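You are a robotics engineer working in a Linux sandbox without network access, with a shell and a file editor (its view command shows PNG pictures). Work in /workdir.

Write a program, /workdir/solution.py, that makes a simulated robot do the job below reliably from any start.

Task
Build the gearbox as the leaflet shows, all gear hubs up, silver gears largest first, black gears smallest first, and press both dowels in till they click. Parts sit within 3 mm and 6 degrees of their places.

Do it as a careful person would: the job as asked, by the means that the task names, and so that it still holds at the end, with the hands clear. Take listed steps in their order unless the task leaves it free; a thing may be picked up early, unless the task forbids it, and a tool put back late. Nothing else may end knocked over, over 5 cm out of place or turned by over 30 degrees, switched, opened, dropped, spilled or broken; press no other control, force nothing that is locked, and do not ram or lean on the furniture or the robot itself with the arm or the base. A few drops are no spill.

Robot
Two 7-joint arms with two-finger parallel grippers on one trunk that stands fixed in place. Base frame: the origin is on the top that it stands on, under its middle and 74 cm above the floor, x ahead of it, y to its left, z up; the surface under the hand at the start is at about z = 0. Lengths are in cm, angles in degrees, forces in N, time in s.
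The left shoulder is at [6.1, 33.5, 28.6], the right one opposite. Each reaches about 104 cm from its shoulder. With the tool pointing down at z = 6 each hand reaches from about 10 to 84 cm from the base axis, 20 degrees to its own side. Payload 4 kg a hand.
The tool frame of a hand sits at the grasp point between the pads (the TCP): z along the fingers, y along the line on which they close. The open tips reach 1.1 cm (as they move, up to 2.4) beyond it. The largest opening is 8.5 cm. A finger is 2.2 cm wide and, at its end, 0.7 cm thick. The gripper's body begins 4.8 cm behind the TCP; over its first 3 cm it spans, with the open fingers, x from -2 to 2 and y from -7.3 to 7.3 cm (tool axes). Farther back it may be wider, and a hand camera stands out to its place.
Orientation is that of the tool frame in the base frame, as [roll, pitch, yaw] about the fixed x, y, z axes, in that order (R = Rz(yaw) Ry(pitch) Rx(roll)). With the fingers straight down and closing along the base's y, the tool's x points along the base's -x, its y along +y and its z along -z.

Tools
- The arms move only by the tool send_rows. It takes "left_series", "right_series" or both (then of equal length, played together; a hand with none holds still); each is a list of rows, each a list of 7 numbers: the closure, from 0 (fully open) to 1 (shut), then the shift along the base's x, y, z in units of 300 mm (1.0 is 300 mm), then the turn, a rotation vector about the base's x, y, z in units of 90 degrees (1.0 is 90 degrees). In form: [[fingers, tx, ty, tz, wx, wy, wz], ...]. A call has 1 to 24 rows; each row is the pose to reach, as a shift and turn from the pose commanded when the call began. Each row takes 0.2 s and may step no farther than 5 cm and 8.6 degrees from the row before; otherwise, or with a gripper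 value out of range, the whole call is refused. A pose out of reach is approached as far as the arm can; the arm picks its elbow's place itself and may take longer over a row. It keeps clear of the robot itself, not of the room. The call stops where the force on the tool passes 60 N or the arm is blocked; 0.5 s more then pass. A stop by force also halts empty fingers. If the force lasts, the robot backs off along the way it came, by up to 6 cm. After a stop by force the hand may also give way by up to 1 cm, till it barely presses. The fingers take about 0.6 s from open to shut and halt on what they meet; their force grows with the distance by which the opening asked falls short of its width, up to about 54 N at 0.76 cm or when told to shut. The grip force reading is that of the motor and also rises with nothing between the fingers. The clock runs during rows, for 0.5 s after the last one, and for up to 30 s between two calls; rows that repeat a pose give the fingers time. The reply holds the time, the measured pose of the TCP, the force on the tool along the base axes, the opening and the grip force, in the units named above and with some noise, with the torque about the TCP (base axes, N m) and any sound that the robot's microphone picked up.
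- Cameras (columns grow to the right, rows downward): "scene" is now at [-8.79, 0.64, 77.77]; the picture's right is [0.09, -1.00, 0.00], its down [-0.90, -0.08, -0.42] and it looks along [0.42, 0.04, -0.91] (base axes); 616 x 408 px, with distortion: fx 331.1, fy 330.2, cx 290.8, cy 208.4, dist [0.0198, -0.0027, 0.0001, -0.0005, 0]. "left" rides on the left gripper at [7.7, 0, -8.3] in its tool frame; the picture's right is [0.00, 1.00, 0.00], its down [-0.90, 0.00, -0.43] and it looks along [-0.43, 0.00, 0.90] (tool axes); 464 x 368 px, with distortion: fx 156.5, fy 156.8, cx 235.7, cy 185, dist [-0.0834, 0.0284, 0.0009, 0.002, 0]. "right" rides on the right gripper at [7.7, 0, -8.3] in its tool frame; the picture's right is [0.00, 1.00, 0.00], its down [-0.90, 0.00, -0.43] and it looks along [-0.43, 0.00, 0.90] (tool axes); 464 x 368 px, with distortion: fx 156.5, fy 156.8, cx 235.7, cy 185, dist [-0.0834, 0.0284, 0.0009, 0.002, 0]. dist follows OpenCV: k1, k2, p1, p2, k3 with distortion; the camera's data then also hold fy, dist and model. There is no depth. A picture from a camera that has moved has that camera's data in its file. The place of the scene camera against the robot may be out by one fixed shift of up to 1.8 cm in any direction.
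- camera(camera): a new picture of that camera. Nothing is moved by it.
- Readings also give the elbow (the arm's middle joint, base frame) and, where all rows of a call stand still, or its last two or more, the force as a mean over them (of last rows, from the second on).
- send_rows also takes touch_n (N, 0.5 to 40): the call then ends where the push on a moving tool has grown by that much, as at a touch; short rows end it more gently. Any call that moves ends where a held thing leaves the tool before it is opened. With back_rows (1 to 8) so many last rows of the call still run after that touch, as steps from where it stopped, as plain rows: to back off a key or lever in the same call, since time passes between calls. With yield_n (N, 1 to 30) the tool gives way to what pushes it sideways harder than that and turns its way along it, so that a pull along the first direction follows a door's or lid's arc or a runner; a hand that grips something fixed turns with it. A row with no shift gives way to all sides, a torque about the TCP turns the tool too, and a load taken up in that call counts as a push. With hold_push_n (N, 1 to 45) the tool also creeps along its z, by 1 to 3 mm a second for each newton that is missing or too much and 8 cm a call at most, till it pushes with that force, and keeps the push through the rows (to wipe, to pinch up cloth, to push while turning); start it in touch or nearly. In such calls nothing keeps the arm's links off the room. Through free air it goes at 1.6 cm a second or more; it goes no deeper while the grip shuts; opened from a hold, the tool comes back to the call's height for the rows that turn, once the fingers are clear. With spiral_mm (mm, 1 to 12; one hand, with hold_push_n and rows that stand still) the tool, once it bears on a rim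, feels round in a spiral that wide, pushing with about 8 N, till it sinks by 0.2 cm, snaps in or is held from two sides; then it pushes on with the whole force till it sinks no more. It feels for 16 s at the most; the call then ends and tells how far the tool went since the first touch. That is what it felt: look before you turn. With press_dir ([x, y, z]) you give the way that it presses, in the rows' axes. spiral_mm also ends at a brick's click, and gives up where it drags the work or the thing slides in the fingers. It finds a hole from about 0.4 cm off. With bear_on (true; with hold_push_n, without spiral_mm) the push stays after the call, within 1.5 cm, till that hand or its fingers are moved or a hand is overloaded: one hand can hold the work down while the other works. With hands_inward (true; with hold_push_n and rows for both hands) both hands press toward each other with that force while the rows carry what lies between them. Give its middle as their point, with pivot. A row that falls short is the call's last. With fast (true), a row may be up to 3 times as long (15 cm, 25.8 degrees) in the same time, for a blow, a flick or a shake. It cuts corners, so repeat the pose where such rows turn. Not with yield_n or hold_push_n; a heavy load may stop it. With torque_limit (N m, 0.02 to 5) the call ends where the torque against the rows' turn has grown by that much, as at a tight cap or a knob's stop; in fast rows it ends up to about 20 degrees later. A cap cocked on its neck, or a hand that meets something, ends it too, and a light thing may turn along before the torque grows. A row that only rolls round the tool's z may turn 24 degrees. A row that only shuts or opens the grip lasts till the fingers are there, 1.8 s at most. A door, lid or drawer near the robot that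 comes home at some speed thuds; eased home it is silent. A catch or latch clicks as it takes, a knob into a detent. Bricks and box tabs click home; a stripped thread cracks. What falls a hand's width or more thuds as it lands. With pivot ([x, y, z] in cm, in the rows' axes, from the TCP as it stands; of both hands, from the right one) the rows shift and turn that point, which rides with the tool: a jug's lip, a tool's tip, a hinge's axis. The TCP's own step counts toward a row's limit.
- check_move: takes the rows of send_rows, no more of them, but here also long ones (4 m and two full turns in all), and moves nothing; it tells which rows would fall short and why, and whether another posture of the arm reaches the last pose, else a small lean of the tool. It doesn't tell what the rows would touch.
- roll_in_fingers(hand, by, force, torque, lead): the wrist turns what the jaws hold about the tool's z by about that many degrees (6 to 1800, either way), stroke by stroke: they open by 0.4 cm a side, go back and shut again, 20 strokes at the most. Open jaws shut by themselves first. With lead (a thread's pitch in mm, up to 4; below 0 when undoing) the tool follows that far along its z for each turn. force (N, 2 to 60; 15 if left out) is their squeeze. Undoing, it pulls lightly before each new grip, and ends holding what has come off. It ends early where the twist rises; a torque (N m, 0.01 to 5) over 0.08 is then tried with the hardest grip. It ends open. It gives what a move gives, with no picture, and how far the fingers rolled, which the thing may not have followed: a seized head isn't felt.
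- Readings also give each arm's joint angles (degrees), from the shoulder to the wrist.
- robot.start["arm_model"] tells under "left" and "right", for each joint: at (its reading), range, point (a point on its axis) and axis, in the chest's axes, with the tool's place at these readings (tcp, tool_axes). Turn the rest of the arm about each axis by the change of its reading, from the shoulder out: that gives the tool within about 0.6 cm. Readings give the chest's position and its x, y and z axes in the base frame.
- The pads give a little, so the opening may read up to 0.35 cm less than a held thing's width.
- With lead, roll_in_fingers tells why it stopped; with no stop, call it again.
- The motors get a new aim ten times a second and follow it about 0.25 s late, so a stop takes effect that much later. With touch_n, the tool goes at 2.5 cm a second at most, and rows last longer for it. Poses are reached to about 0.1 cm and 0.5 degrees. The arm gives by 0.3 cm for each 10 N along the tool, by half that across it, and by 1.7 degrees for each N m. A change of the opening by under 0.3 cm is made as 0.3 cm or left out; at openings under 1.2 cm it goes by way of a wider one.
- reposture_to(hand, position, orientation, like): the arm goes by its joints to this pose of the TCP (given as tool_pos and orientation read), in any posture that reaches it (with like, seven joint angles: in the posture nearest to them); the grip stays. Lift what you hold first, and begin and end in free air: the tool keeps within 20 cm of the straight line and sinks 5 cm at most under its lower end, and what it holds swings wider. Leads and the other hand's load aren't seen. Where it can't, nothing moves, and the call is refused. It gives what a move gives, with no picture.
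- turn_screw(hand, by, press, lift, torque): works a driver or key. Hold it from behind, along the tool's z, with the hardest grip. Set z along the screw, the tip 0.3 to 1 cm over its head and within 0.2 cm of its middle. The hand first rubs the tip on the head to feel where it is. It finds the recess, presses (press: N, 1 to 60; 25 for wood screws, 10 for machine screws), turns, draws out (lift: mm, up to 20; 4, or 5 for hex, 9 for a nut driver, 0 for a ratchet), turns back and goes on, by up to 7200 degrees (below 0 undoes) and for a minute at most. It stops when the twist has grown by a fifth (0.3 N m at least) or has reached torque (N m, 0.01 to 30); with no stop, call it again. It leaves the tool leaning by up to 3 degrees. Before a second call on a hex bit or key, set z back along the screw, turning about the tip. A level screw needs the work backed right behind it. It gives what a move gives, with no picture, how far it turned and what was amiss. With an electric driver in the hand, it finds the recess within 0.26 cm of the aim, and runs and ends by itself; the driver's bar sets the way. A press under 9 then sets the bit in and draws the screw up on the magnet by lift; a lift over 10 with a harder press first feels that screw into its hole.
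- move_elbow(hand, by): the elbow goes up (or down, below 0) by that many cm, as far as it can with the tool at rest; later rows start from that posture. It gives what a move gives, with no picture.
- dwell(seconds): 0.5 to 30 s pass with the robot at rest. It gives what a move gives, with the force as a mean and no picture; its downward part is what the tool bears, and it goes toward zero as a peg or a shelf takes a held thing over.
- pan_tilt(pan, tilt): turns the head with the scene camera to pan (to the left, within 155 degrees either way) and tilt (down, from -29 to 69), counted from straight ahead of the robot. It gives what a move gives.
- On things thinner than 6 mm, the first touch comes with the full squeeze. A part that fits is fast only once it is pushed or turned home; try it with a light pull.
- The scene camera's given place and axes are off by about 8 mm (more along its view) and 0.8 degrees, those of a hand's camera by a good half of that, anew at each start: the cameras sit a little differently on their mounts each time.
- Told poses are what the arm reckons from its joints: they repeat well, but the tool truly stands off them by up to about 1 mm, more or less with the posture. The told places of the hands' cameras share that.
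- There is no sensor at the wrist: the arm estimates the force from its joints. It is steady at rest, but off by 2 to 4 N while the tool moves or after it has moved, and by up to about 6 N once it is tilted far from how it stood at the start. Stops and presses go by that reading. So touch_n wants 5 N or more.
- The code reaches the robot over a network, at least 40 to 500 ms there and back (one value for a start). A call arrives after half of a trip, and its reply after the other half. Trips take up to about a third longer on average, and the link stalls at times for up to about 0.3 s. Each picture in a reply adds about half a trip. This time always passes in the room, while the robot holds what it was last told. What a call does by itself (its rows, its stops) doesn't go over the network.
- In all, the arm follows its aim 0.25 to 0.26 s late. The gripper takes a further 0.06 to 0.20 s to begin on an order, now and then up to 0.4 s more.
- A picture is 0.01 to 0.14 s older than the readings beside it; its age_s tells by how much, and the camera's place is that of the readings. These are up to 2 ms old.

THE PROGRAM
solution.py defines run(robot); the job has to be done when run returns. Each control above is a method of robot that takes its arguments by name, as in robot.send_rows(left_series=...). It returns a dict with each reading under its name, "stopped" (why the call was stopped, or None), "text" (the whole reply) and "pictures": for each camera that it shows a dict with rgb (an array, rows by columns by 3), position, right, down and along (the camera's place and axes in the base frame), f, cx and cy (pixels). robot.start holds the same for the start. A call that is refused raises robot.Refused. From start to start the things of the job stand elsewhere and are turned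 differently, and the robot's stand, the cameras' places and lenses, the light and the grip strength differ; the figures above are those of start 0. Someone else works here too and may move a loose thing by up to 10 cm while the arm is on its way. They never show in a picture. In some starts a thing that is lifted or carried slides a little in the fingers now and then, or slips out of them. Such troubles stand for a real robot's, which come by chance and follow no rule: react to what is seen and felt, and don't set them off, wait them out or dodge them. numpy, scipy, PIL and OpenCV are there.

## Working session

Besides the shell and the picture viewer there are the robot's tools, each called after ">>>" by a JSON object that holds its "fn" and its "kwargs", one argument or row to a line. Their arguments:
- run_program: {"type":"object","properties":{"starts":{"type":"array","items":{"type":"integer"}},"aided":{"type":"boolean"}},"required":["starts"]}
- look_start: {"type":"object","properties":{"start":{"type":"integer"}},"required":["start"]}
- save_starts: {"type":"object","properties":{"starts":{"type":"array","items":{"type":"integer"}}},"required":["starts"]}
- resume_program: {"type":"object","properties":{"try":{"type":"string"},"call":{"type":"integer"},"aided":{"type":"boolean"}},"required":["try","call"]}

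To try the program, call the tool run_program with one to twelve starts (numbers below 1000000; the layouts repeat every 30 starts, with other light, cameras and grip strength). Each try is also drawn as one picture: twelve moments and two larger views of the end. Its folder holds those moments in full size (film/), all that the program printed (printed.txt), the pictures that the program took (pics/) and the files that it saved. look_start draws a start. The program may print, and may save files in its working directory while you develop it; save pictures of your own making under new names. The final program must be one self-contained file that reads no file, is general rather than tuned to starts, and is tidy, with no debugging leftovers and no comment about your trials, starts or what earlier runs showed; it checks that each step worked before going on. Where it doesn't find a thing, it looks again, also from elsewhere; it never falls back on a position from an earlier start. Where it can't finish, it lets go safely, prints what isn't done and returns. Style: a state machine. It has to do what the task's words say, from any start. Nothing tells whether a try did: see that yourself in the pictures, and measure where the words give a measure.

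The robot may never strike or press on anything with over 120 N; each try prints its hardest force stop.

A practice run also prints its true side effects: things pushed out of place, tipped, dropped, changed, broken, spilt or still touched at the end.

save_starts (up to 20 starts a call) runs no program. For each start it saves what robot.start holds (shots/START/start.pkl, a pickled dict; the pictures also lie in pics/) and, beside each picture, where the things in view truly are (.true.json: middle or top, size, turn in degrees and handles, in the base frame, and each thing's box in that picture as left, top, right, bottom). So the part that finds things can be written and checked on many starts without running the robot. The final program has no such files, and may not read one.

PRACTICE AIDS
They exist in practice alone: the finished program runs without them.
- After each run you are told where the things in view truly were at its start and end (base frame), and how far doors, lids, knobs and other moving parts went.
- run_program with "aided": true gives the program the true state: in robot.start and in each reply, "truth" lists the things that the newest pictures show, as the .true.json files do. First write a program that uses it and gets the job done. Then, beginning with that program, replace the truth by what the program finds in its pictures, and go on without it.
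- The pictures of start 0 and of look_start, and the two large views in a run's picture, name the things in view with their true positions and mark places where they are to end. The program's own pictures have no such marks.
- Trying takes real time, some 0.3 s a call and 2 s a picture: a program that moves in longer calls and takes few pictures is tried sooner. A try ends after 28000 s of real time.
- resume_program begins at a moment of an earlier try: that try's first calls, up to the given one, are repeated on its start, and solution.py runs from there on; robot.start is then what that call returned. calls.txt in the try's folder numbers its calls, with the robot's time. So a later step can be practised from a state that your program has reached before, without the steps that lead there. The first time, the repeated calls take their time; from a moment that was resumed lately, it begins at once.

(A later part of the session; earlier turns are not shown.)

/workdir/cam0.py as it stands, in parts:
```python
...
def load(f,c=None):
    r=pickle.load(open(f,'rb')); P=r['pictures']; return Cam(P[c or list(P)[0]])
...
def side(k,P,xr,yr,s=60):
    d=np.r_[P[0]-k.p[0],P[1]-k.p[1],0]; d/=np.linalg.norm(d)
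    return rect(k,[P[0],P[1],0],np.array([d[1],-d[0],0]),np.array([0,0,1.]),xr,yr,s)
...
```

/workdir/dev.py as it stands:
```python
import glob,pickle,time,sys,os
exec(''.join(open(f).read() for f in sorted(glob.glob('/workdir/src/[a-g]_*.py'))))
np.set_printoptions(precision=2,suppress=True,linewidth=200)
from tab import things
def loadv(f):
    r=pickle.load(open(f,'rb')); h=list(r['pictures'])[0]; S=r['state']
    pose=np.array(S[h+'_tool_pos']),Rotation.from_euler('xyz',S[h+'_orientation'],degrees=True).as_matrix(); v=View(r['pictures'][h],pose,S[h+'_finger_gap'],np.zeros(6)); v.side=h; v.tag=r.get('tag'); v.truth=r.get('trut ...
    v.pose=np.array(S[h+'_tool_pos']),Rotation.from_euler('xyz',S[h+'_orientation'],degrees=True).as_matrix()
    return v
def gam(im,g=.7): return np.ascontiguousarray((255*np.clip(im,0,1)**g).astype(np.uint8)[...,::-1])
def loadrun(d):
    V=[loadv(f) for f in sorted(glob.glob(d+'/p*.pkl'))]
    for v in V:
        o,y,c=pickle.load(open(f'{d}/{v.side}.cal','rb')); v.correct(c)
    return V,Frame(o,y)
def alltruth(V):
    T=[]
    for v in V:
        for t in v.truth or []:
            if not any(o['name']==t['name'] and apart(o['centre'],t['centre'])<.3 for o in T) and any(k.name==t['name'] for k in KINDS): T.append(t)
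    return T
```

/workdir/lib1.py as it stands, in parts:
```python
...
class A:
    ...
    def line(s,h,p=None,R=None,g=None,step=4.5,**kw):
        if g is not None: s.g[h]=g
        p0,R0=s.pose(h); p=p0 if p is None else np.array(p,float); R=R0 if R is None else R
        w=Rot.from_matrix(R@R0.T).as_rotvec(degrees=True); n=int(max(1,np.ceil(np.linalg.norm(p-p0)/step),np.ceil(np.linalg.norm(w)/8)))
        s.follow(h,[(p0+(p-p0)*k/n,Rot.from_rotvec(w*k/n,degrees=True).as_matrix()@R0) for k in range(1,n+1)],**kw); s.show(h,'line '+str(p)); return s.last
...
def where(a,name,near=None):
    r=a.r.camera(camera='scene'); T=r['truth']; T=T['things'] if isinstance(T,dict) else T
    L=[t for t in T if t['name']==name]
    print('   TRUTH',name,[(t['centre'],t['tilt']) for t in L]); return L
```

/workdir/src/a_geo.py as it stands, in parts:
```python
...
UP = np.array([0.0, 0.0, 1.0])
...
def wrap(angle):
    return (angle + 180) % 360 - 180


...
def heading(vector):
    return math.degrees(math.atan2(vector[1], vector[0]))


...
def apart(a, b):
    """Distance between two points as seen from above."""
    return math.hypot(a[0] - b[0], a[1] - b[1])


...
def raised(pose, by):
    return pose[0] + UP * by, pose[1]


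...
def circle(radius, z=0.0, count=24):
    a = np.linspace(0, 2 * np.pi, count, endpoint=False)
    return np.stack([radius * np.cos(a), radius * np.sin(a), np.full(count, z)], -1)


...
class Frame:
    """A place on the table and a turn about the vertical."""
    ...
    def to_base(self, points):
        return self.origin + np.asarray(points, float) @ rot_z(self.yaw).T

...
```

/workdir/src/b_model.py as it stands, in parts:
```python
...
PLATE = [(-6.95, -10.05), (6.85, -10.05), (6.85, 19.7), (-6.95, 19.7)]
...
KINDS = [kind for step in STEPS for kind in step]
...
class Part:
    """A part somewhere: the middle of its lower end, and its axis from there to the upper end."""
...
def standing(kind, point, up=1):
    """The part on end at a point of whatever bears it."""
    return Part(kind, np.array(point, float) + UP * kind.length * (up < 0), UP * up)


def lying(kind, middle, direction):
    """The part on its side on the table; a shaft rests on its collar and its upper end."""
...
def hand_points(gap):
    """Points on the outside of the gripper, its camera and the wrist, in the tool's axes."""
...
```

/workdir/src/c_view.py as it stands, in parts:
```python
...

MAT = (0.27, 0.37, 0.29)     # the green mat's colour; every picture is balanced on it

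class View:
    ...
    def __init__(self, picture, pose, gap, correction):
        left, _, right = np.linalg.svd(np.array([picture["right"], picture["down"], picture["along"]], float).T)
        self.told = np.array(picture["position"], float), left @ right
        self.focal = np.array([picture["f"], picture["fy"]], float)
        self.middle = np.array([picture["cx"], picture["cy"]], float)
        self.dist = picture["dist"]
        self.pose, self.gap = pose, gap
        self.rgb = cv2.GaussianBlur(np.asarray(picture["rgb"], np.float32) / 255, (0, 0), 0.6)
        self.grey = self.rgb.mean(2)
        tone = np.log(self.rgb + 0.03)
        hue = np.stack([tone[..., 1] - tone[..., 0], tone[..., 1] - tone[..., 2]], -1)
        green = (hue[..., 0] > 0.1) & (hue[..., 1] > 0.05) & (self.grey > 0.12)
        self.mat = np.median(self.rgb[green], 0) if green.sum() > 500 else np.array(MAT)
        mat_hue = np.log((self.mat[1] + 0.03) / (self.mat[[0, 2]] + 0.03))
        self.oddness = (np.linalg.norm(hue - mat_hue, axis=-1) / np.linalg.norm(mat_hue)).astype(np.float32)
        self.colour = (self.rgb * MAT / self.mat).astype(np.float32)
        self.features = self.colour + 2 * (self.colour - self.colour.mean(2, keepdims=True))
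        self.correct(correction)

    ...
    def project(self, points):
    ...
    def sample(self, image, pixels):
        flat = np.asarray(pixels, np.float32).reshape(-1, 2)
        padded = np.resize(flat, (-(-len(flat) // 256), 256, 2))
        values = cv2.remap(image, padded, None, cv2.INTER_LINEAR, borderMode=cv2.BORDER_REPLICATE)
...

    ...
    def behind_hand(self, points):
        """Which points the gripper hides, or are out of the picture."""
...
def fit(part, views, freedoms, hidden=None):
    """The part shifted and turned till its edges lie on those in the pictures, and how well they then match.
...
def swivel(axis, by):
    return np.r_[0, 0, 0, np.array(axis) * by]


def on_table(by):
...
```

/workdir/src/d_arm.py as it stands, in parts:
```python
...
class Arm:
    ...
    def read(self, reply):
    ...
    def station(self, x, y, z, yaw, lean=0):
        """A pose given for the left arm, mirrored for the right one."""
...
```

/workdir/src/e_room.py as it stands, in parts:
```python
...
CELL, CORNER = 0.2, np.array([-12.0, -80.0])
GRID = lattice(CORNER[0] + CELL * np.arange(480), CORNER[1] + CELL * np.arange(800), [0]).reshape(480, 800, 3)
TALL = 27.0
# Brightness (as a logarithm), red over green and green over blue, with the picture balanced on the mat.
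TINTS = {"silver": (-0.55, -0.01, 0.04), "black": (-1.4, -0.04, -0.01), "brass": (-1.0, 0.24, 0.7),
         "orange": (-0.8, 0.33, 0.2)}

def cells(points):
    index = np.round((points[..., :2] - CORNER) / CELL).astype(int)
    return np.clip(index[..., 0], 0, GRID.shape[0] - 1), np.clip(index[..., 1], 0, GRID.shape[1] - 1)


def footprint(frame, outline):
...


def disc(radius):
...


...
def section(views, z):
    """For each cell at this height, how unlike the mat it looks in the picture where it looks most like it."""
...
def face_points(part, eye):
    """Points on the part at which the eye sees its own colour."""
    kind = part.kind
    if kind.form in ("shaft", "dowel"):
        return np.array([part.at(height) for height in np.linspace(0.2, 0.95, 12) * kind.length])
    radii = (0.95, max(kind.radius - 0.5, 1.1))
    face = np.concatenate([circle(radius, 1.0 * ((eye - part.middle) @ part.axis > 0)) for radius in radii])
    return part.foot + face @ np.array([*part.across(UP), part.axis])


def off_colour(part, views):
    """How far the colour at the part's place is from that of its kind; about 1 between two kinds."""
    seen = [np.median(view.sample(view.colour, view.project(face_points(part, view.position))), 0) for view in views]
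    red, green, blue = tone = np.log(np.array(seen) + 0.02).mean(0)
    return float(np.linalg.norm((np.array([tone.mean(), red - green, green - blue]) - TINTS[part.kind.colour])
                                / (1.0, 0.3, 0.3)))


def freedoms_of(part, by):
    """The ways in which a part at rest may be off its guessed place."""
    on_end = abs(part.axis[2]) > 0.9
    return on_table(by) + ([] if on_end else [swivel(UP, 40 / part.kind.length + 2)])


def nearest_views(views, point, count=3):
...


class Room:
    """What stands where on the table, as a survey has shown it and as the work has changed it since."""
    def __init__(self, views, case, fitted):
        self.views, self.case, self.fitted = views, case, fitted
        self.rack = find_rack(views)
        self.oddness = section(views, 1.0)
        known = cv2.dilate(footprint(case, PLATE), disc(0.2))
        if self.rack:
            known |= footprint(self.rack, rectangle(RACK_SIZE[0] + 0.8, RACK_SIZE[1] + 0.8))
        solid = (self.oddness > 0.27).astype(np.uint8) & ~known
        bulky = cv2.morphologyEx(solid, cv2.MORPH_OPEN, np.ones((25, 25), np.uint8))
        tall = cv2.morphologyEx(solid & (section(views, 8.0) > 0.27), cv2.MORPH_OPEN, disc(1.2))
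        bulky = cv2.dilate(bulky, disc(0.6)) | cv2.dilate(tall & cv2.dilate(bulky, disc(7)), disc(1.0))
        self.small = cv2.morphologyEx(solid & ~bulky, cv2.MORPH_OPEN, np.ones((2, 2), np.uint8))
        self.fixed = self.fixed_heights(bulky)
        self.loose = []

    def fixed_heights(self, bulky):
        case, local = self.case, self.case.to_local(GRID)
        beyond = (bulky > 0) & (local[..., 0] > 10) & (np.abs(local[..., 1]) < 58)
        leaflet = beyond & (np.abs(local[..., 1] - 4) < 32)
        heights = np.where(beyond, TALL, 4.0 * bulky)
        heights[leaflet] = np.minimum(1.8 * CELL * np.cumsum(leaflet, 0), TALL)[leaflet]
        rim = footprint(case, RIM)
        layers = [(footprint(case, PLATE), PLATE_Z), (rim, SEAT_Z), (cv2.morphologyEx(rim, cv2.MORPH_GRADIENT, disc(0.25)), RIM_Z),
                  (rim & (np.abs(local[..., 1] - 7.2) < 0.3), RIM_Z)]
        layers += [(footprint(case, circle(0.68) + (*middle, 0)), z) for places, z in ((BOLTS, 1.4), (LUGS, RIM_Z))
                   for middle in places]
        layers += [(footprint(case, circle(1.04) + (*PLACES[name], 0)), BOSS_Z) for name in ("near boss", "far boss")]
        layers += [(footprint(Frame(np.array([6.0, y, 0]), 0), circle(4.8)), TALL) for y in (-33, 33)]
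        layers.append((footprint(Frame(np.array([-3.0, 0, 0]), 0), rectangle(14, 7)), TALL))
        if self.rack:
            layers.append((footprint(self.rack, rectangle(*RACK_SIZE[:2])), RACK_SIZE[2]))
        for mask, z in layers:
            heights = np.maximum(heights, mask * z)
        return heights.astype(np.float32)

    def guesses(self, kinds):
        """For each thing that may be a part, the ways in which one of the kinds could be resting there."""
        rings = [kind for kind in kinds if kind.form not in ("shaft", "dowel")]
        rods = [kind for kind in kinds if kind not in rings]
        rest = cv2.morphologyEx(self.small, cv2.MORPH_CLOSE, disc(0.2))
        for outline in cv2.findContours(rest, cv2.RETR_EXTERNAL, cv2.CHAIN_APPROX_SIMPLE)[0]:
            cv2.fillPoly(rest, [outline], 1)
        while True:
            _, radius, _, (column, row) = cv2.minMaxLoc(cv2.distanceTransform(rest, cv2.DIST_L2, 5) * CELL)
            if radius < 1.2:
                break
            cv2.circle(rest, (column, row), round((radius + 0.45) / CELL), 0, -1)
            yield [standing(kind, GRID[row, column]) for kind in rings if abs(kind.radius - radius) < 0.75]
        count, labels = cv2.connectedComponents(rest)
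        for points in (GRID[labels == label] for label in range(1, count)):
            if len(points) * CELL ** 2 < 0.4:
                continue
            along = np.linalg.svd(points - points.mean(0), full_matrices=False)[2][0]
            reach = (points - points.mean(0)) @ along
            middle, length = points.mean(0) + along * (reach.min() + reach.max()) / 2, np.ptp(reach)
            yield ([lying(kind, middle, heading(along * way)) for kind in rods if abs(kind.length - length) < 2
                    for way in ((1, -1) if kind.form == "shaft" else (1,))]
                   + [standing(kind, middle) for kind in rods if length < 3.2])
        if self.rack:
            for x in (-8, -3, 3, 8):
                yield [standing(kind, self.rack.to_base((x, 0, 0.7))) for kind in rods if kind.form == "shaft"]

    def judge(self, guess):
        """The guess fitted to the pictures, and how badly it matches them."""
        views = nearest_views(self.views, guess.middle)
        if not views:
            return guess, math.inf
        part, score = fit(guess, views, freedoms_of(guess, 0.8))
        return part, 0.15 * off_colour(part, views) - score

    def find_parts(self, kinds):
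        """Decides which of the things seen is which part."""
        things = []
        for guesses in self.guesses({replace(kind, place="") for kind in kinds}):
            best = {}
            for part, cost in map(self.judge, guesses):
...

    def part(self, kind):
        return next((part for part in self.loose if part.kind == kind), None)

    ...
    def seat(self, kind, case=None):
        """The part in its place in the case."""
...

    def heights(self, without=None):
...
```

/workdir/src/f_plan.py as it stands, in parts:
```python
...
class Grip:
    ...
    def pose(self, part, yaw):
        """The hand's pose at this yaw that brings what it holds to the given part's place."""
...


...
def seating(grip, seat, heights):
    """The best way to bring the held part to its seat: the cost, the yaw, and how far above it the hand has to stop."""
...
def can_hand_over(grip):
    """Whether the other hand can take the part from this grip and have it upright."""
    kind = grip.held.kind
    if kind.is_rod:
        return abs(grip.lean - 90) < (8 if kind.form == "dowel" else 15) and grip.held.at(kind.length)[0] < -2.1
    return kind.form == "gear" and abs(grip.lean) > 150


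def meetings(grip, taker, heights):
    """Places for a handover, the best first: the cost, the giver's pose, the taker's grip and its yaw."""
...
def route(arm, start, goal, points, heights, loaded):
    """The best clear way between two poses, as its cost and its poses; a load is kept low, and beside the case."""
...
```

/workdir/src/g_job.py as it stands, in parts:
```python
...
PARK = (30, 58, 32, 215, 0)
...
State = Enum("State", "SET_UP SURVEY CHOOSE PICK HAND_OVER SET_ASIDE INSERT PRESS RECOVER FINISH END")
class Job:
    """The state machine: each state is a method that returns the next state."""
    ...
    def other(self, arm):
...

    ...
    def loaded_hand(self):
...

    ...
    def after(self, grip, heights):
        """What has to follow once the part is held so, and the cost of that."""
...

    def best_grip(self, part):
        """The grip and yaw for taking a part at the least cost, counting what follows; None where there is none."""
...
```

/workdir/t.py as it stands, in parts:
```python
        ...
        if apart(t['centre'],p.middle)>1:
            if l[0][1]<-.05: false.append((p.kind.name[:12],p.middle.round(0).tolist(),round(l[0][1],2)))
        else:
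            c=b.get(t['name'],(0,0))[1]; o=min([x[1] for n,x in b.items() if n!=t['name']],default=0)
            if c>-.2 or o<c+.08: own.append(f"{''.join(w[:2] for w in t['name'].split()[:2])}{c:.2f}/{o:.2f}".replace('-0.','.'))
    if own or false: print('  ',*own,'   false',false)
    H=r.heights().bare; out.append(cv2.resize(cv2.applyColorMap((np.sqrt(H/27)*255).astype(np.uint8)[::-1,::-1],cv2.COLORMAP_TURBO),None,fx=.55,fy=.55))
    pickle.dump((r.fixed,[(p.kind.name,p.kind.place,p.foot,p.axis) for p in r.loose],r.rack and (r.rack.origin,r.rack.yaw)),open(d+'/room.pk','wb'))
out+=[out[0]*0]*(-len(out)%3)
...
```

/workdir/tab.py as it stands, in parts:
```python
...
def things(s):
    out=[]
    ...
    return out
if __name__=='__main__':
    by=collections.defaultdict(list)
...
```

View /workdir/v/a.png

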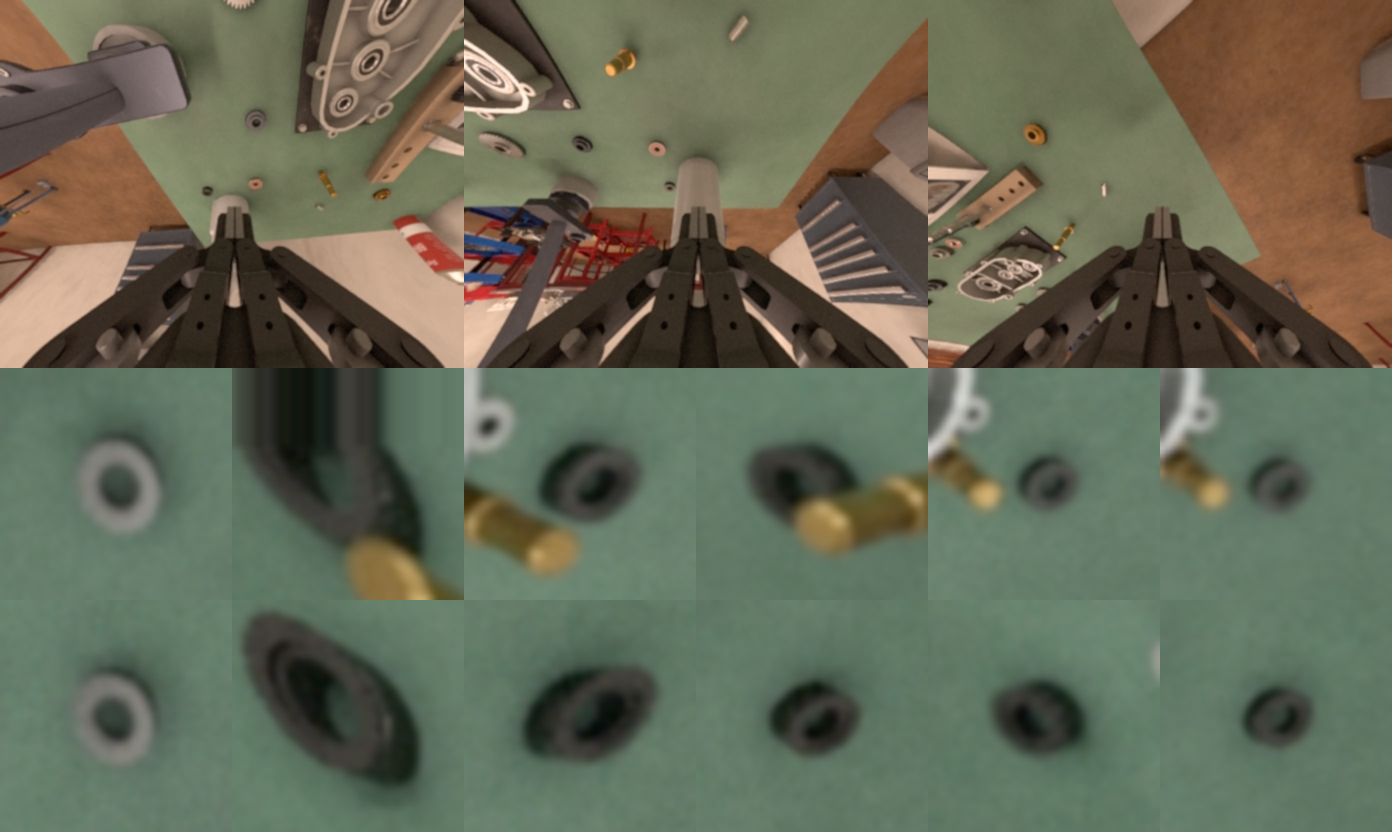

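```bash
cd /workdir && python - <<'E'
p='src/c_view.py'; s=open(p).read()
a=s.index("        tone = np.log(self.rgb + 0.03)"); b=s.index("        self.features =")
s=s[:a]+'''        green = (np.log(self.rgb + 0.03) @ (-1, 2, -1) > 0.27) & (self.grey > 0.12)
        mat = np.median(self.rgb[green], 0) if green.sum() > 500 else MAT
        self.colour = (self.rgb * MAT / mat).astype(np.float32)
        tone = np.log((self.colour + 0.03) / (MAT + 0.03)).astype(np.float32)
        shade = tone.mean(2) - cv2.blur(cv2.morphologyEx(tone.mean(2), cv2.MORPH_CLOSE, np.ones((21, 21))), (5, 5))
        self.oddness = np.maximum(np.linalg.norm(tone[..., 1:2] - tone[..., ::2], axis=-1) / 0.36, -1.5 * shade - 0.25)
'''+s[b:]
s=s.replace("MAT = (0.27, 0.37, 0.29)   ","MAT = np.array([0.27, 0.37, 0.29])   ")
open(p,'w').write(s)
E
cat > t4.py <<'E'
from dev import *
row=[]
for s in (67,68,70):
    V,case=loadrun(f'runs/021_start{s}'); a=section(V,1.0)[::-1,::-1][130:440,130:700]
    row.append(np.dstack([np.clip(a*255,0,255)]*2+[np.where(a>.27,255,np.clip(a*255,0,255))]).astype(np.uint8))
cv2.imwrite('v/a.png',cv2.resize(np.vstack(row),None,fx=1.5,fy=1.5))
E
python t4.py
```

```text
(no output)
```

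View /workdir/v/a.png

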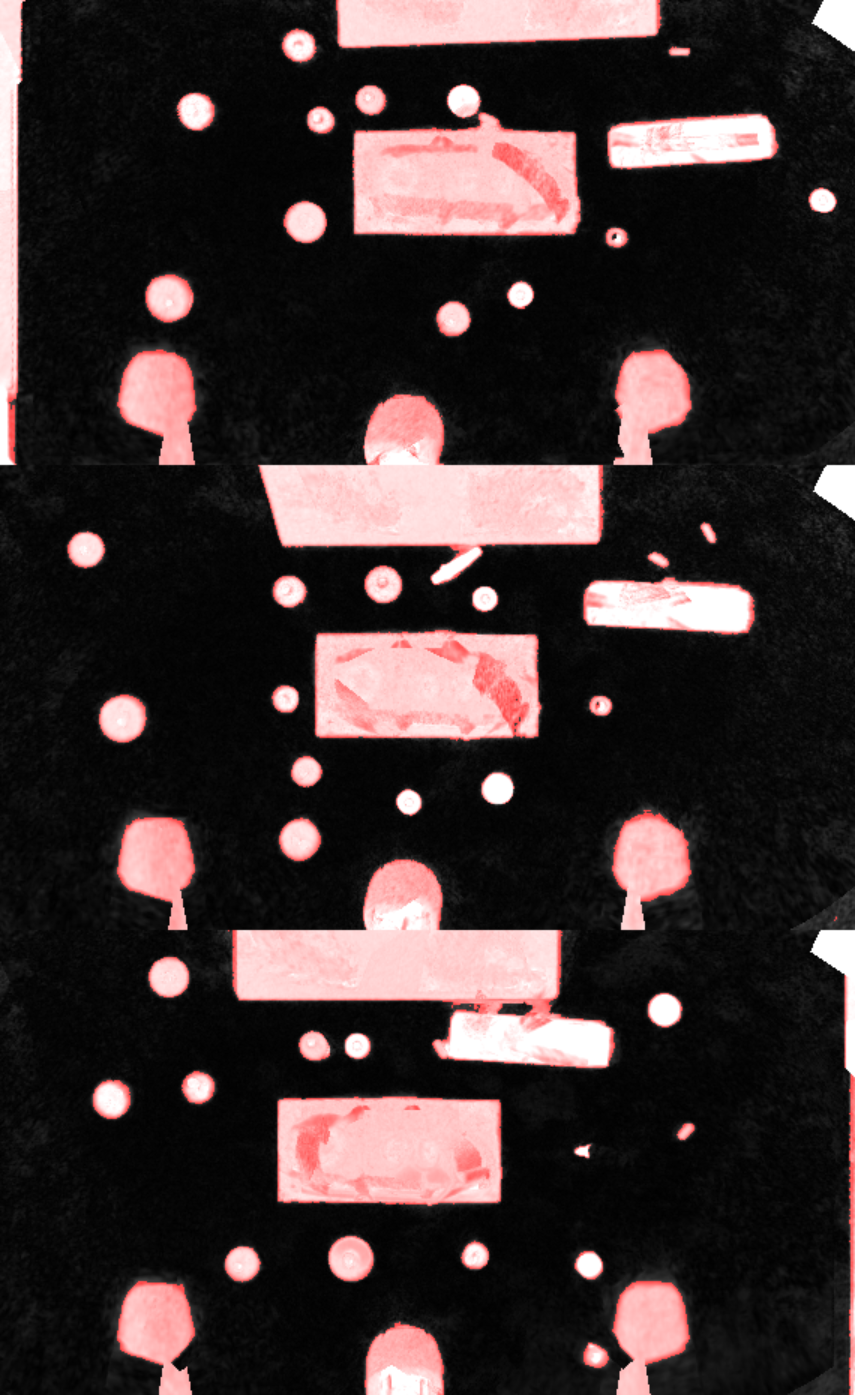

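```bash
cd /workdir && python - <<'E'
p='src/e_room.py'; s=open(p).read()
a=s.index("    def guesses(self"); b=s.index("    def part(self")
s=s[:a]+'''    def guesses(self, kinds):
        """For each thing that may be a part, the ways in which a kind could be resting there and how ill its size fits."""
        rings, rods = ([kind for kind in kinds if kind.is_rod == rod] for rod in (False, True))
        rest = cv2.morphologyEx(self.small, cv2.MORPH_CLOSE, disc(0.2))
        for outline in cv2.findContours(rest, cv2.RETR_EXTERNAL, cv2.CHAIN_APPROX_SIMPLE)[0]:
            cv2.fillPoly(rest, [outline], 1)
        while True:
            _, radius, _, (column, row) = cv2.minMaxLoc(cv2.distanceTransform(rest, cv2.DIST_L2, 0) * CELL)
            if radius < 1.15:
                break
            cv2.circle(rest, (column, row), round((radius + 0.35) / CELL), 0, -1)
            yield [(standing(kind, GRID[row, column]), 0.3 * abs(radius - 0.1 - kind.radius))
                   for kind in rings if abs(kind.radius - radius) < 0.8]
        count, labels = cv2.connectedComponents(cv2.morphologyEx(rest, cv2.MORPH_OPEN, np.ones((2, 2), np.uint8)))
        for points in (GRID[labels == label] for label in range(1, count)):
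            if len(points) * CELL ** 2 < 0.4:
                continue
            along = np.linalg.svd(points - points.mean(0), full_matrices=False)[2][0]
            reach = (points - points.mean(0)) @ along
            middle, length = points.mean(0) + along * (reach.min() + reach.max()) / 2, np.ptp(reach)
            turns = {"shaft": (0, 180), "dowel": (0, 30, 60, 90, 120, 150)}
            yield ([(lying(kind, middle, heading(along) + by), 0.02 * abs(kind.length - length))
                    for kind in rods if abs(kind.length - length) < 2.2 for by in turns[kind.form]]
                   + [(standing(kind, middle), 0.06 * (kind.form == "dowel")) for kind in rods if length < 3.2])
        if self.rack:
            for x in (-8, -3, 3, 8):
                yield [(standing(kind, self.rack.to_base((x, 0, 0.7))), -0.1) for kind in rods if kind.form == "shaft"]

    def judge(self, guess):
        """The guess fitted to the pictures, and how badly it matches them."""
        views = nearest_views(self.views, guess.middle)
        if not views:
            return guess, math.inf
        part, score = fit(guess, views, freedoms_of(guess, 0.8))
        return part, 0.15 * off_colour(part, views) + 0.4 * mat_showing(part, nearest_views(self.views, part.middle, 5)) - score

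    def find_parts(self, kinds):
        """Decides which of the things seen is which part."""
        things = []
        for guesses in self.guesses({replace(kind, place="") for kind in kinds}):
            best = {}
            for guess, misfit in guesses:
                part, cost = self.judge(guess)
                if cost + misfit < best.get(part.kind.name, (None, 0.0))[1]:
                    best[part.kind.name] = part, cost + misfit
            things.append(best)
        costs = np.array([[thing.get(kind.name, (None, 0.0))[1] for thing in things] for kind in kinds])
        self.loose = [replace(things[j][kinds[i].name][0], kind=kinds[i])
                      for i, j in zip(*linear_sum_assignment(costs)) if costs[i, j] < -0.12]
        return things

'''+s[b:]
s=s.replace('''def freedoms_of(''','''def mat_showing(part, views):
    """The share of the part's place at which some picture shows the bare mat."""
    points = face_points(part, part.middle + 50 * UP)
    return float(np.any([(view.sample(view.oddness, view.project(points)) < 0.27) & ~view.behind_hand(points)
                         for view in views], 0).mean())


def freedoms_of(''')
s=s.replace('''    if kind.form in ("shaft", "dowel"):
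        return np.array''','''    if kind.is_rod:
        return np.array''')
s=s.replace("[swivel(UP, 40 / part.kind.length + 2)]","[swivel(UP, 40 / part.kind.length + 2)]")
s=s.replace('''        leaflet = beyond & (np.abs(local[..., 1] - 4) < 32)
''','''        leaflet = beyond & beyond[GRID[:, 0, 0] < case.origin[0] + 30].any(0) & (np.abs(local[..., 1] - 4) < 32)
''')
open(p,'w').write(s)
E
python t.py runs/021_start*
```

```text
60 time 2.9 10.6 16 22 (array([ 36.9, -27.1]), 72)
   BAD hollow dowel [23.5, -12.8, 0.6] 0.43 [array([ 23.3 , -13.18,   0.6 ]), array([ 48.41, -25.2 ,   0.6 ])]
   smbl.33/.26    false [('hollow dowel', [41.0, 0.0, 1.0], np.float64(-0.17)), ('hollow dowel', [40.0, 6.0, 1.0], -0.17)]
61 time 3.1 16.2 16 27 (array([ 46.9, -35.9]), 86)
   smbl.13/.16 sila.29/.26    false [('hollow dowel', [40.0, -6.0, 1.0], -0.18), ('hollow dowel', [44.0, -45.0, 1.0], np.float64(-0.19)), ('hollow dowel', [44.0, -41.0, 1.0], np.float64(-0.18)), ('hollow dowel', [47.0, -46.0, 1.0], np.float64(-0.19))]
62 time 2.8 11.6 16 22 (array([ 37.3, -37.9]), 118)
   mesi.35/.30 smsi.24/.27 sila.29/.24    false [('hollow dowel', [42.0, -41.0, 1.0], np.float64(-0.06))]
63 time 2.7 10.4 16 20 (array([ 36.9, -34.7]), 90)
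   smsi.32/.30 smbl.17/.17    false []
64 time 2.8 11.0 16 22 (array([ 42.1, -41.5]), 94)
   kira.14/0.00    false [('hollow dowel', [45.0, -44.0, 1.0], np.float64(-0.08)), ('hollow dowel', [45.0, -50.0, 1.0], np.float64(-0.15)), ('hollow dowel', [45.0, -46.0, 1.0], np.float64(-0.06)), ('silver laysh', [43.0, -50.0, 6.0], -0.07)]
65 time 2.8 10.4 16 21 (array([ 47.3, -24.3]), 102)
   smbl.23/.19 kira.18/0.00 sila.27/.23    false [('hollow dowel', [42.0, 8.0, 1.0], np.float64(-0.23)), ('hollow dowel', [51.0, -34.0, 1.0], np.float64(-0.15))]
66 time 2.5 10.2 16 21 (array([ 44.5, -31.9]), 94)
   BAD hollow dowel [28.9, -11.9, 1.7] 27.3 [array([ 32.91, -38.88,   0.6 ]), array([ 46.63, -41.99,   0.6 ])]
   lasi.31/.25 smbl.33/.27    false [('hollow dowel', [40.0, -1.0, 1.0], -0.16), ('hollow dowel', [45.0, -42.0, 1.0], np.float64(-0.11)), ('hollow dowel', [47.0, -42.0, 1.0], np.float64(-0.17)), ('short kick s', [44.0, -34.0, 4.0], -0.08)]
67 time 2.8 8.2 15 18 (array([ 38.9, -38.3]), 94)
   BAD short kick spindle [28.5, -21.0, 4.6] 99 []
   lasi.48/.42 smbl.27/.21 sila.30/.25    false []
68 time 2.8 12.5 15 25 (array([ 38.9, -35.1]), 88)
   BAD short kick spindle [44.5, -6.9, 0.9] 99 []
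   lasi.35/.28 mesi.44/.38 smsi.38/.33 sila.26/.21    false [('hollow dowel', [39.0, -46.0, 1.0], np.float64(-0.05))]
69 time 2.9 9.6 16 19 (array([ 39.7, -27.9]), 98)
   kira.17/0.00 sila.29/.25    false [('hollow dowel', [44.0, -36.0, 1.0], np.float64(-0.06))]
70 time 2.9 8.4 15 18 (array([ 42.9, -16.7]), 86)
   BAD kick ratchet [1.1, -25.6, 0.5] 99 []
   smsi.31/.29 sila.33/.28    false []
71 time 2.8 12.3 16 24 (array([ 42.5, -25.1]), 88)
   smbl.29/.22    false [('hollow dowel', [45.0, -33.0, 1.0], np.float64(-0.06)), ('hollow dowel', [45.0, -27.0, 1.0], np.float64(-0.05)), ('short kick s', [42.0, -27.0, 4.0], -0.07)]
```

```bash
cd /workdir && cat > t4.py <<'E'
from dev import *
import collections
S=collections.defaultdict(list)
for d in sorted(glob.glob('runs/021_start*')):
    V,case=loadrun(d); T=alltruth(V); r=Room(V,case,[]); th=r.find_parts(KINDS)
    for b in th:
        if not b: continue
        l=sorted(b.values(),key=lambda x:x[1]); p=l[0][0]; t=min(T,key=lambda t:apart(t['centre'],p.middle))
        true=apart(t['centre'],p.middle)<1 and t['name'] in b
        if true: p=b[t['name']][0]
        vs=nearest_views(V,p.middle,4); tone=np.log(np.array([np.median(v.sample(v.colour,v.project(face_points(p,v.position))),0) for v in vs])+.02)
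        m=np.median(tone,0); sc=fit(p,vs[:3],on_table(.05))[1]
        S[('T ' if true else 'F ')+p.kind.colour+' '+p.kind.form].append([sc,tone.mean(1).min(),np.median(tone.mean(1)),tone.mean(1).max(),m[0]-m[1],m[1]-m[2],mat_showing(p,nearest_views(V,p.middle,5))])
for k in sorted(S):
    a=np.array(S[k]); print('%-18s'%k,len(a),' | '.join('%.2f %.2f %.2f'%tuple(np.percentile(c,[0,50,100])) for c in a.T))
E
python t4.py
```

```text
F brass shaft      4 0.20 0.21 0.21 | -1.48 -1.19 -1.13 | -1.09 -1.05 -1.01 | -1.02 -0.98 -0.93 | 0.11 0.16 0.18 | 0.23 0.24 0.24 | 0.00 0.04 0.17
F silver dowel     28 0.21 0.28 0.41 | -2.18 -1.97 -0.93 | -1.78 -1.44 -0.78 | -1.43 -0.88 -0.71 | -0.16 0.04 0.28 | 0.07 0.28 0.77 | 0.00 0.00 0.08
F silver shaft     4 0.20 0.22 0.26 | -2.10 -1.65 -1.05 | -1.65 -1.22 -1.03 | -1.03 -0.97 -0.78 | -0.10 -0.05 -0.04 | 0.24 0.25 0.27 | 0.00 0.12 0.42
T black gear       36 0.29 0.36 0.46 | -2.43 -1.82 -1.39 | -2.19 -1.59 -1.18 | -1.81 -1.13 -0.89 | -0.07 -0.04 -0.01 | -0.07 -0.04 -0.00 | 0.00 0.00 0.00
T black ring       11 0.30 0.36 0.45 | -2.18 -1.92 -1.33 | -1.96 -1.82 -1.05 | -1.77 -1.22 -0.87 | -0.06 0.01 0.04 | 0.07 0.13 0.17 | 0.00 0.00 0.00
T black shaft      12 0.32 0.34 0.38 | -2.27 -2.19 -2.11 | -2.17 -2.10 -2.03 | -2.11 -2.05 -1.96 | -0.13 -0.10 -0.01 | 0.06 0.08 0.13 | 0.00 0.00 0.00
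T brass gear       12 0.44 0.51 0.57 | -1.97 -1.55 -1.06 | -1.45 -1.18 -0.70 | -1.31 -0.70 -0.38 | 0.16 0.27 0.36 | 0.58 0.71 0.88 | 0.00 0.00 0.00
T brass shaft      10 0.44 0.46 0.52 | -2.06 -1.91 -1.76 | -1.90 -1.81 -1.63 | -1.81 -1.71 -0.83 | 0.12 0.16 0.24 | 0.82 0.97 1.10 | 0.00 0.00 0.00
T orange bearing   24 0.51 0.57 0.71 | -1.35 -1.07 -0.85 | -1.25 -0.95 -0.60 | -1.20 -0.77 -0.40 | 0.30 0.45 0.58 | 0.11 0.24 0.37 | 0.00 0.00 0.00
T silver dowel     23 0.33 0.37 0.42 | -1.41 -0.88 -0.41 | -1.09 -0.71 -0.36 | -1.03 -0.44 -0.15 | -0.05 -0.03 0.07 | 0.04 0.08 0.15 | 0.00 0.00 0.00
T silver gear      48 0.38 0.50 0.60 | -1.38 -1.02 -0.55 | -1.19 -0.69 -0.31 | -1.07 -0.38 -0.05 | -0.02 -0.00 0.02 | -0.03 0.06 0.11 | 0.00 0.00 0.00
T silver shaft     12 0.34 0.37 0.39 | -1.97 -1.55 -1.48 | -1.62 -1.46 -1.36 | -1.45 -1.41 -1.21 | -0.03 0.02 0.09 | 0.15 0.26 0.30 | 0.00 0.00 0.00
```

```bash
cd /workdir && python - <<'E'
p='src/e_room.py'; s=open(p).read()
a=s.index("TINTS = "); b=s.index("def cells(")
s=s[:a]+'''TINTS = {"silver": (-0.7, -0.01, 0.07), "black": (-1.6, -0.04, 0.02), "brass": (-1.18, 0.25, 0.72),
         "orange": (-0.95, 0.45, 0.24)}
SIDE_TINT = np.array([-0.65, -0.03, 0.18])      # upright metal mirrors the mat


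'''+s[b:]
a=s.index("def off_colour("); b=s.index("def mat_showing(")
s=s[:a]+'''def off_colour(part, views):
    """How far the colour at the part's place is from that of its kind; 0 where it may well be that."""
    seen = [np.median(view.sample(view.colour, view.project(face_points(part, view.position))), 0) for view in views]
    red, green, blue = tone = np.median(np.log(np.array(seen) + 0.02), 0)
    due = TINTS[part.kind.colour] + SIDE_TINT * part.kind.is_rod * part.axis[2] ** 2
    return max(float(np.linalg.norm((np.array([tone.mean(), red - green, green - blue]) - due) / (0.7, 0.25, 0.25))) - 0.5, 0)


'''+s[b:]
s=s.replace('''        return part, 0.15 * off_colour(part, views) + 0.4 * mat_showing(part, nearest_views(self.views, part.middle, 5)) - score''',
'''        views = nearest_views(self.views, guess.middle, 5)
        return part, 0.22 * off_colour(part, views[:4]) + 0.4 * mat_showing(part, views) - score''')
s=s.replace("if costs[i, j] < -0.12]","if costs[i, j] < -0.2]")
s=s.replace("known = cv2.dilate(footprint(case, PLATE), disc(0.2))","known = cv2.dilate(footprint(case, PLATE), disc(0.4))")
s=s.replace("(standing(kind, self.rack.to_base((x, 0, 0.7))), -0.1)","(standing(kind, self.rack.to_base((x, 0, 0.7))), 0.0)")
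s=s.replace("0.3 * abs(radius - 0.1 - kind.radius))","0.3 * max(abs(radius - 0.1 - kind.radius) - 0.1, 0))")
open(p,'w').write(s)
E
sed -i 's/if l\[0\]\[1\]<-.05: false.append((p.kind.name\[:12\],p.middle.round(0).tolist(),round(l\[0\]\[1\],2)))/if l[0][1]<-.13: false.append((p.kind.name[:12],p.middle.round(0).tolist(),round(float(l[0][1]),2)))/; s/if c>-.2 or o<c+.08/if c>-.28 or o<c+.05/' t.py; python t.py runs/021_start*
```

```text
60 time 2.7 9.6 16 22 (array([ 36.9, -27.1]), 72)
      false [('hollow dowel', [41.0, 0.0, 1.0], -0.17), ('hollow dowel', [41.0, 4.0, 1.0], -0.18)]
61 time 2.7 12.1 16 26 (array([ 46.9, -35.9]), 86)
   smbl.20/.23    false [('hollow dowel', [44.0, -45.0, 1.0], -0.19), ('hollow dowel', [44.0, -41.0, 1.0], -0.2), ('hollow dowel', [47.0, -46.0, 1.0], -0.15), ('hollow dowel', [49.0, -43.0, 1.0], -0.17), ('hollow dowel', [50.0, -40.0, 1.0], -0.19), ('hollow dowel', [50.0, -37.0, 1.0], -0.23), ('hollow dowel', [50.0, -33.0, 1.0], -0.15)]
62 time 2.3 9.1 16 22 (array([ 37.3, -37.9]), 118)
   smsi.33/.32    false []
63 time 2.4 8.7 16 20 (array([ 36.9, -34.7]), 90)
   mebl.32/.28 smbl.26/.24    false []
64 time 2.4 9.6 16 22 (array([ 42.1, -41.5]), 94)
   BAD hollow dowel [21.2, -34.3, 0.6] 0.43 [array([ 21.03, -33.91,   0.6 ]), array([ 44.92, -32.9 ,   0.6 ])]
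   kira.23/.03    false [('hollow dowel', [45.0, -43.0, 1.0], -0.2), ('hollow dowel', [46.0, -49.0, 1.0], -0.2), ('hollow dowel', [45.0, -47.0, 1.0], -0.2)]
65 time 2.3 10.1 16 21 (array([ 47.3, -24.3]), 102)
      false [('hollow dowel', [42.0, 8.0, 1.0], -0.29)]
66 time 2.6 9.4 15 20 (array([ 44.5, -31.9]), 94)
   BAD hollow dowel [28.9, -11.9, 1.7] 27.3 [array([ 32.91, -38.88,   0.6 ])]
      false [('hollow dowel', [48.0, -42.0, 1.0], -0.16)]
67 time 2.8 8.1 15 18 (array([ 38.9, -38.3]), 94)
   BAD short kick spindle [28.5, -21.0, 4.6] 99 []
68 time 2.7 10.5 15 25 (array([ 38.9, -35.1]), 88)
   BAD short kick spindle [44.5, -6.9, 0.9] 99 []
      false [('hollow dowel', [41.0, -43.0, 1.0], -0.23)]
69 time 2.6 7.9 16 19 (array([ 39.7, -27.9]), 98)
      false [('hollow dowel', [44.0, -36.0, 1.0], -0.14)]
70 time 2.5 7.6 15 18 (array([ 42.9, -16.7]), 86)
   BAD kick ratchet [1.1, -25.6, 0.5] 99 []
71 time 2.6 10.8 16 24 (array([ 42.5, -25.1]), 88)
      false [('hollow dowel', [45.0, -33.0, 1.0], -0.14), ('hollow dowel', [45.0, -29.0, 1.0], -0.19), ('hollow dowel', [45.0, -26.0, 1.0], -0.16), ('hollow dowel', [46.0, -16.0, 1.0], -0.16)]
```

```bash
cd /workdir && python - <<'E'
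p='src/e_room.py'; s=open(p).read()
a=s.index("# Brightness (as a"); b=s.index("SIDE_TINT =")
s=s[:a]+'''# Brightness, red over green and green over blue (as logarithms, balanced on the mat), and how much these vary.
TINTS = {"silver": ((-0.7, 0.0, 0.07), (0.45, 0.06, 0.08)), "black": ((-1.65, -0.03, 0.05), (0.55, 0.07, 0.12)),
         "brass": ((-1.1, 0.25, 0.75), (0.4, 0.12, 0.2)), "orange": ((-0.95, 0.45, 0.24), (0.35, 0.16, 0.15))}
'''+s[b:]
a=s.index("    due = TINTS["); b=s.index("def mat_showing(")
s=s[:a]+'''    due, spread = TINTS[part.kind.colour]
    off = np.array([tone.mean(), red - green, green - blue]) - due - SIDE_TINT * part.kind.is_rod * part.axis[2] ** 2
    return float(np.linalg.norm(np.maximum(np.abs(off) - spread, 0) / (0.6, 0.15, 0.15)))


'''+s[b:]
s=s.replace('''        return part, 0.22 * off_colour(part, views[:4]) + 0.4 * mat_showing(part, views) - score''',
'''        sunk = (self.fixed[cells(part.middle + circle(0.35))] > part.middle[2] + 0.1).mean()
        return part, 0.22 * off_colour(part, views[:4]) + 0.4 * mat_showing(part, views) + 0.3 * sunk - score''')
s=s.replace('''            things.append(best)
''','''            things += [best] * bool(best)
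        likeliest = [min(thing.values(), key=lambda option: option[1]) for thing in things]
        things = [thing for thing, (part, cost) in zip(things, likeliest) if not any(
            less < cost and apart(part.middle, rival.middle) < rival.kind.radius + 0.3 for rival, less in likeliest)]
''')
s=s.replace("costs = np.array([[thing.get(kind.name, (None, 0.0))[1] for thing in things] for kind in kinds])","costs = np.array([[thing.get(kind.name, (None, 0.0))[1] for thing in things] + [0.0] for kind in kinds])")
s=s.replace("bulky = cv2.dilate(bulky, disc(0.6)) |","bulky = cv2.dilate(bulky, disc(0.4)) |")
open(p,'w').write(s)
E
python t.py runs/021_start*
```

```text
60 time 2.6 10.0 16 18 (array([ 36.9, -27.1]), 72)
      false [('hollow dowel', [41.0, 0.0, 1.0], -0.17), ('hollow dowel', [41.0, 4.0, 1.0], -0.17)]
61 time 2.6 12.8 16 22 (array([ 46.9, -35.9]), 86)
   smbl.28/.23    false [('hollow dowel', [50.0, -37.0, 1.0], -0.14)]
62 time 2.3 9.0 16 16 (array([ 37.3, -37.9]), 118)
   smsi.36/.36 blma.27/.11    false []
63 time 2.4 8.7 16 16 (array([ 36.9, -34.7]), 90)
   smsi.41/.40    false []
64 time 2.4 9.7 16 20 (array([ 42.1, -41.5]), 94)
   BAD hollow dowel [21.2, -34.3, 0.6] 0.43 [array([ 21.03, -33.91,   0.6 ]), array([ 44.92, -32.9 ,   0.6 ])]
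   kira.28/.10    false [('hollow dowel', [46.0, -49.0, 1.0], -0.16)]
65 time 2.6 10.3 16 17 (array([ 47.3, -24.3]), 102)
   sila.26/.12    false []
66 time 2.5 8.5 15 16 (array([ 44.5, -31.9]), 94)
   BAD hollow dowel [28.9, -11.9, 1.7] 27.3 [array([ 32.91, -38.88,   0.6 ])]
67 time 2.5 7.9 15 16 (array([ 38.9, -38.3]), 94)
   BAD short kick spindle [28.5, -21.0, 4.6] 99 []
   smsi.44/.40    false []
68 time 2.7 12.2 15 18 (array([ 38.9, -35.1]), 88)
   BAD short kick spindle [44.5, -6.9, 0.9] 99 []
      false [('silver laysh', [47.0, -9.0, 5.0], -0.32)]
69 time 3.0 9.2 16 18 (array([ 39.7, -27.9]), 98)
70 time 2.8 8.5 15 15 (array([ 42.9, -16.7]), 86)
   BAD kick ratchet [1.1, -25.6, 0.5] 99 []
   smsi.41/.39    false []
71 time 2.7 11.2 16 21 (array([ 42.5, -25.1]), 88)
   sila.27/.08    false [('hollow dowel', [45.0, -26.0, 1.0], -0.16)]
```

```bash
cd /workdir && sed -i 's/(standing(kind, middle), 0.06 \* (kind.form == "dowel"))/(standing(kind, middle), 0.06 * (kind.form == "dowel") + 0.2 * (kind.length > 8))/' src/e_room.py && cat > tp.py <<'E'
from dev import *
class Fake:
    start=pickle.load(open('shots/0/start.pkl','rb')); Refused=KeyError
def kindof(n,p): return next(k for k in KINDS if k.name==n and k.place==p)
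def mkjob(d):
    J=Job(Fake()); fixed,loose,rack=pickle.load(open(d+'/room.pk','rb'))
    for a in J.arms:
        o,y,c=pickle.load(open(f'{d}/{a.side}.cal','rb')); a.case=Frame(o,y); a.aim=a.pose=a.station(*PARK)
    r=J.room=Room.__new__(Room); r.fixed=fixed; r.case=J.arms[0].case; r.fitted=J.fitted; r.loose=[Part(kindof(n,p),f,a) for n,p,f,a in loose]
    return J
if __name__=='__main__':
  for d in sys.argv[1:]:
    J=mkjob(d); line=[]; t0=time.time()
    for k in KINDS:
        p=J.room.part(k); nm=''.join(w[:2] for w in k.name.split()[:2])
        if not p: line.append(nm+':MISSING'); J.fitted.append(k); continue
        pl=J.best_grip(p)
        if not pl: line.append(nm+':NOGRIP'); J.room.loose.remove(p); J.fitted.append(k); continue
        g,yaw=pl; pose=g.pose(p,yaw); H=J.room.heights()
        rc=route(g.arm,g.arm.aim,raised(pose,3),hand_points(g.opening),H,False)
        J.room.loose.remove(p); H=J.room.heights(); c,st=J.after(g,H); s=f'{nm}:{g.arm.side[0]}{yaw:.0f}'
        L=wrap(g.lean-(90 if abs(p.axis[2])<.7 else 0))
        if abs(L)>6: s+=f'L{L:.0f}'
        if not k.is_rod and g.width<2.3: s+='hub'
        if rc[1] is None: s+='!ROUTE'
        if st is State.INSERT:
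            c,y2,sh=seating(g,J.room.seat(k),H); s+=f'>{y2}'+(f's{sh:.1f}' if sh else '')
        elif st is State.HAND_OVER:
            J.grip=g; M=meetings(g,J.other(g.arm),H); i=next((i for i,m in enumerate(M[:40]) if route(g.arm,pose,m[1],J.loaded_hand(),H,True)[1]),None)
            s+=f'>H{i}'
            if i is not None: m=M[i]; s+=str(m[1][0].round().astype(int).tolist()).replace(' ','')+f'{heading(m[1][1][:,2]):.0f}/{m[0]:.1f}>{seating(m[2],J.room.seat(k),H)[1]}'
        else: s+='>ASIDE'
        line.append(s); J.fitted.append(k)
    print(d[-2:],'%.0fs'%(time.time()-t0),*line)
E
python tp.py runs/021_start6[0-4] runs/021_start7[01]
```

```text
60 5s shki:l15>75 sila:r105>180 blma:l45>90 kipi:l180L12!ROUTE>45s1.1 lasi:r195>270s1.5 kira:r180L12>240 smbl:r225L12>270s0.7 lasi:l195L12>90 mebl:r195>270 mesi:r0!ROUTE>270 labl:l210L24>90 smsi:l165L12>90 sebe:l45L12>105 sebe:r180>255 hodo:r-150>H0[16,-17,14]150/2.9>135 hodo:l-29>H0[16,17,14]-150/2.9>135
61 5s shki:r165L12>225 sila:r135>165 blma:r165>240 kipi:l75>105s1.5 lasi:l270L12>120s1.6 kira:l195L12>75 smbl:l135>90s0.9 lasi:r180>270 mebl:l165>90 mesi:r165>270 labl:r195>285 smsi:r195>270 sebe:l90L12>90 sebe:l60>75 hodo:l63>H0[16,17,14]-150/2.9>315 hodo:l79>H0[16,17,14]-150/2.9>135
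62 4s shki:l210L12>45 sila:r165L12>210 blma:l120L-12>75 kipi:l45>105s1.5 lasi:l165L12>120s1.6 kira:l90L12>30 smbl:l150L12>120s1.7 lasi:r225>270 mebl:r150>270 mesi:l165>90 labl:r255L-12!ROUTE>285 smsi:r195>270 sebe:r120L34>285 sebe:l45>90 hodo:r174L-180>ASIDE hodo:l119L-180!ROUTE>ASIDE
63 7s shki:l75L-24>165 sila:r180L12>225 blma:r165>240 kipi:l15>105s1.5 lasi:l105L12>120s1.6 kira:l180L12>120 smbl:l90>90s0.9 lasi:l180L24>75 mebl:r0L12>255 mesi:l180L12>90 labl:r225>255 smsi:l105>90 sebe:l165L-12>60 sebe:r210L12>270 hodo:l164!ROUTE>HNone hodo:l79>H0[16,17,14]-150/2.9>135
64 6s shki:r165L12>210 sila:r180>165 blma:r105>240 kipi:l60>105s1.5 lasi:r180L12>255s1.9 kira:l90L12>60 smbl:r240>270s0.9 lasi:r210>270 mebl:l120L12>105 mesi:r210>270 labl:l150>75 smsi:r150>270 sebe:l75>60 sebe:l210>60 hodo:l171!ROUTE>HNone hodo:NOGRIP
70 3s shki:l120>135 sila:l75>75 blma:r180>240 kipi:r180L12>240s1.5 lasi:l75L24>105s1.5 kira:MISSING smbl:l165L12>60s1.1 lasi:l165>90 mebl:r345!ROUTE>240 mesi:r195>270 labl:l195L12>90 smsi:r240>270 sebe:r210>270 sebe:l195L12>90 hodo:NOGRIP hodo:r146L12!ROUTE>ASIDE
71 7s shki:l165>90 sila:r180>195 blma:r165>240 kipi:l45>105s1.5 lasi:r240>285s1.5 kira:l45>45 smbl:l195L12>120s1.7 lasi:l210L24>75 mebl:r255>285 mesi:r150>270 labl:l180L12>90 smsi:l195L12>90 sebe:l135>90 sebe:l75>90 hodo:l179!ROUTE>HNone hodo:l109>H0[22,26,14]-120/2.9>150
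```

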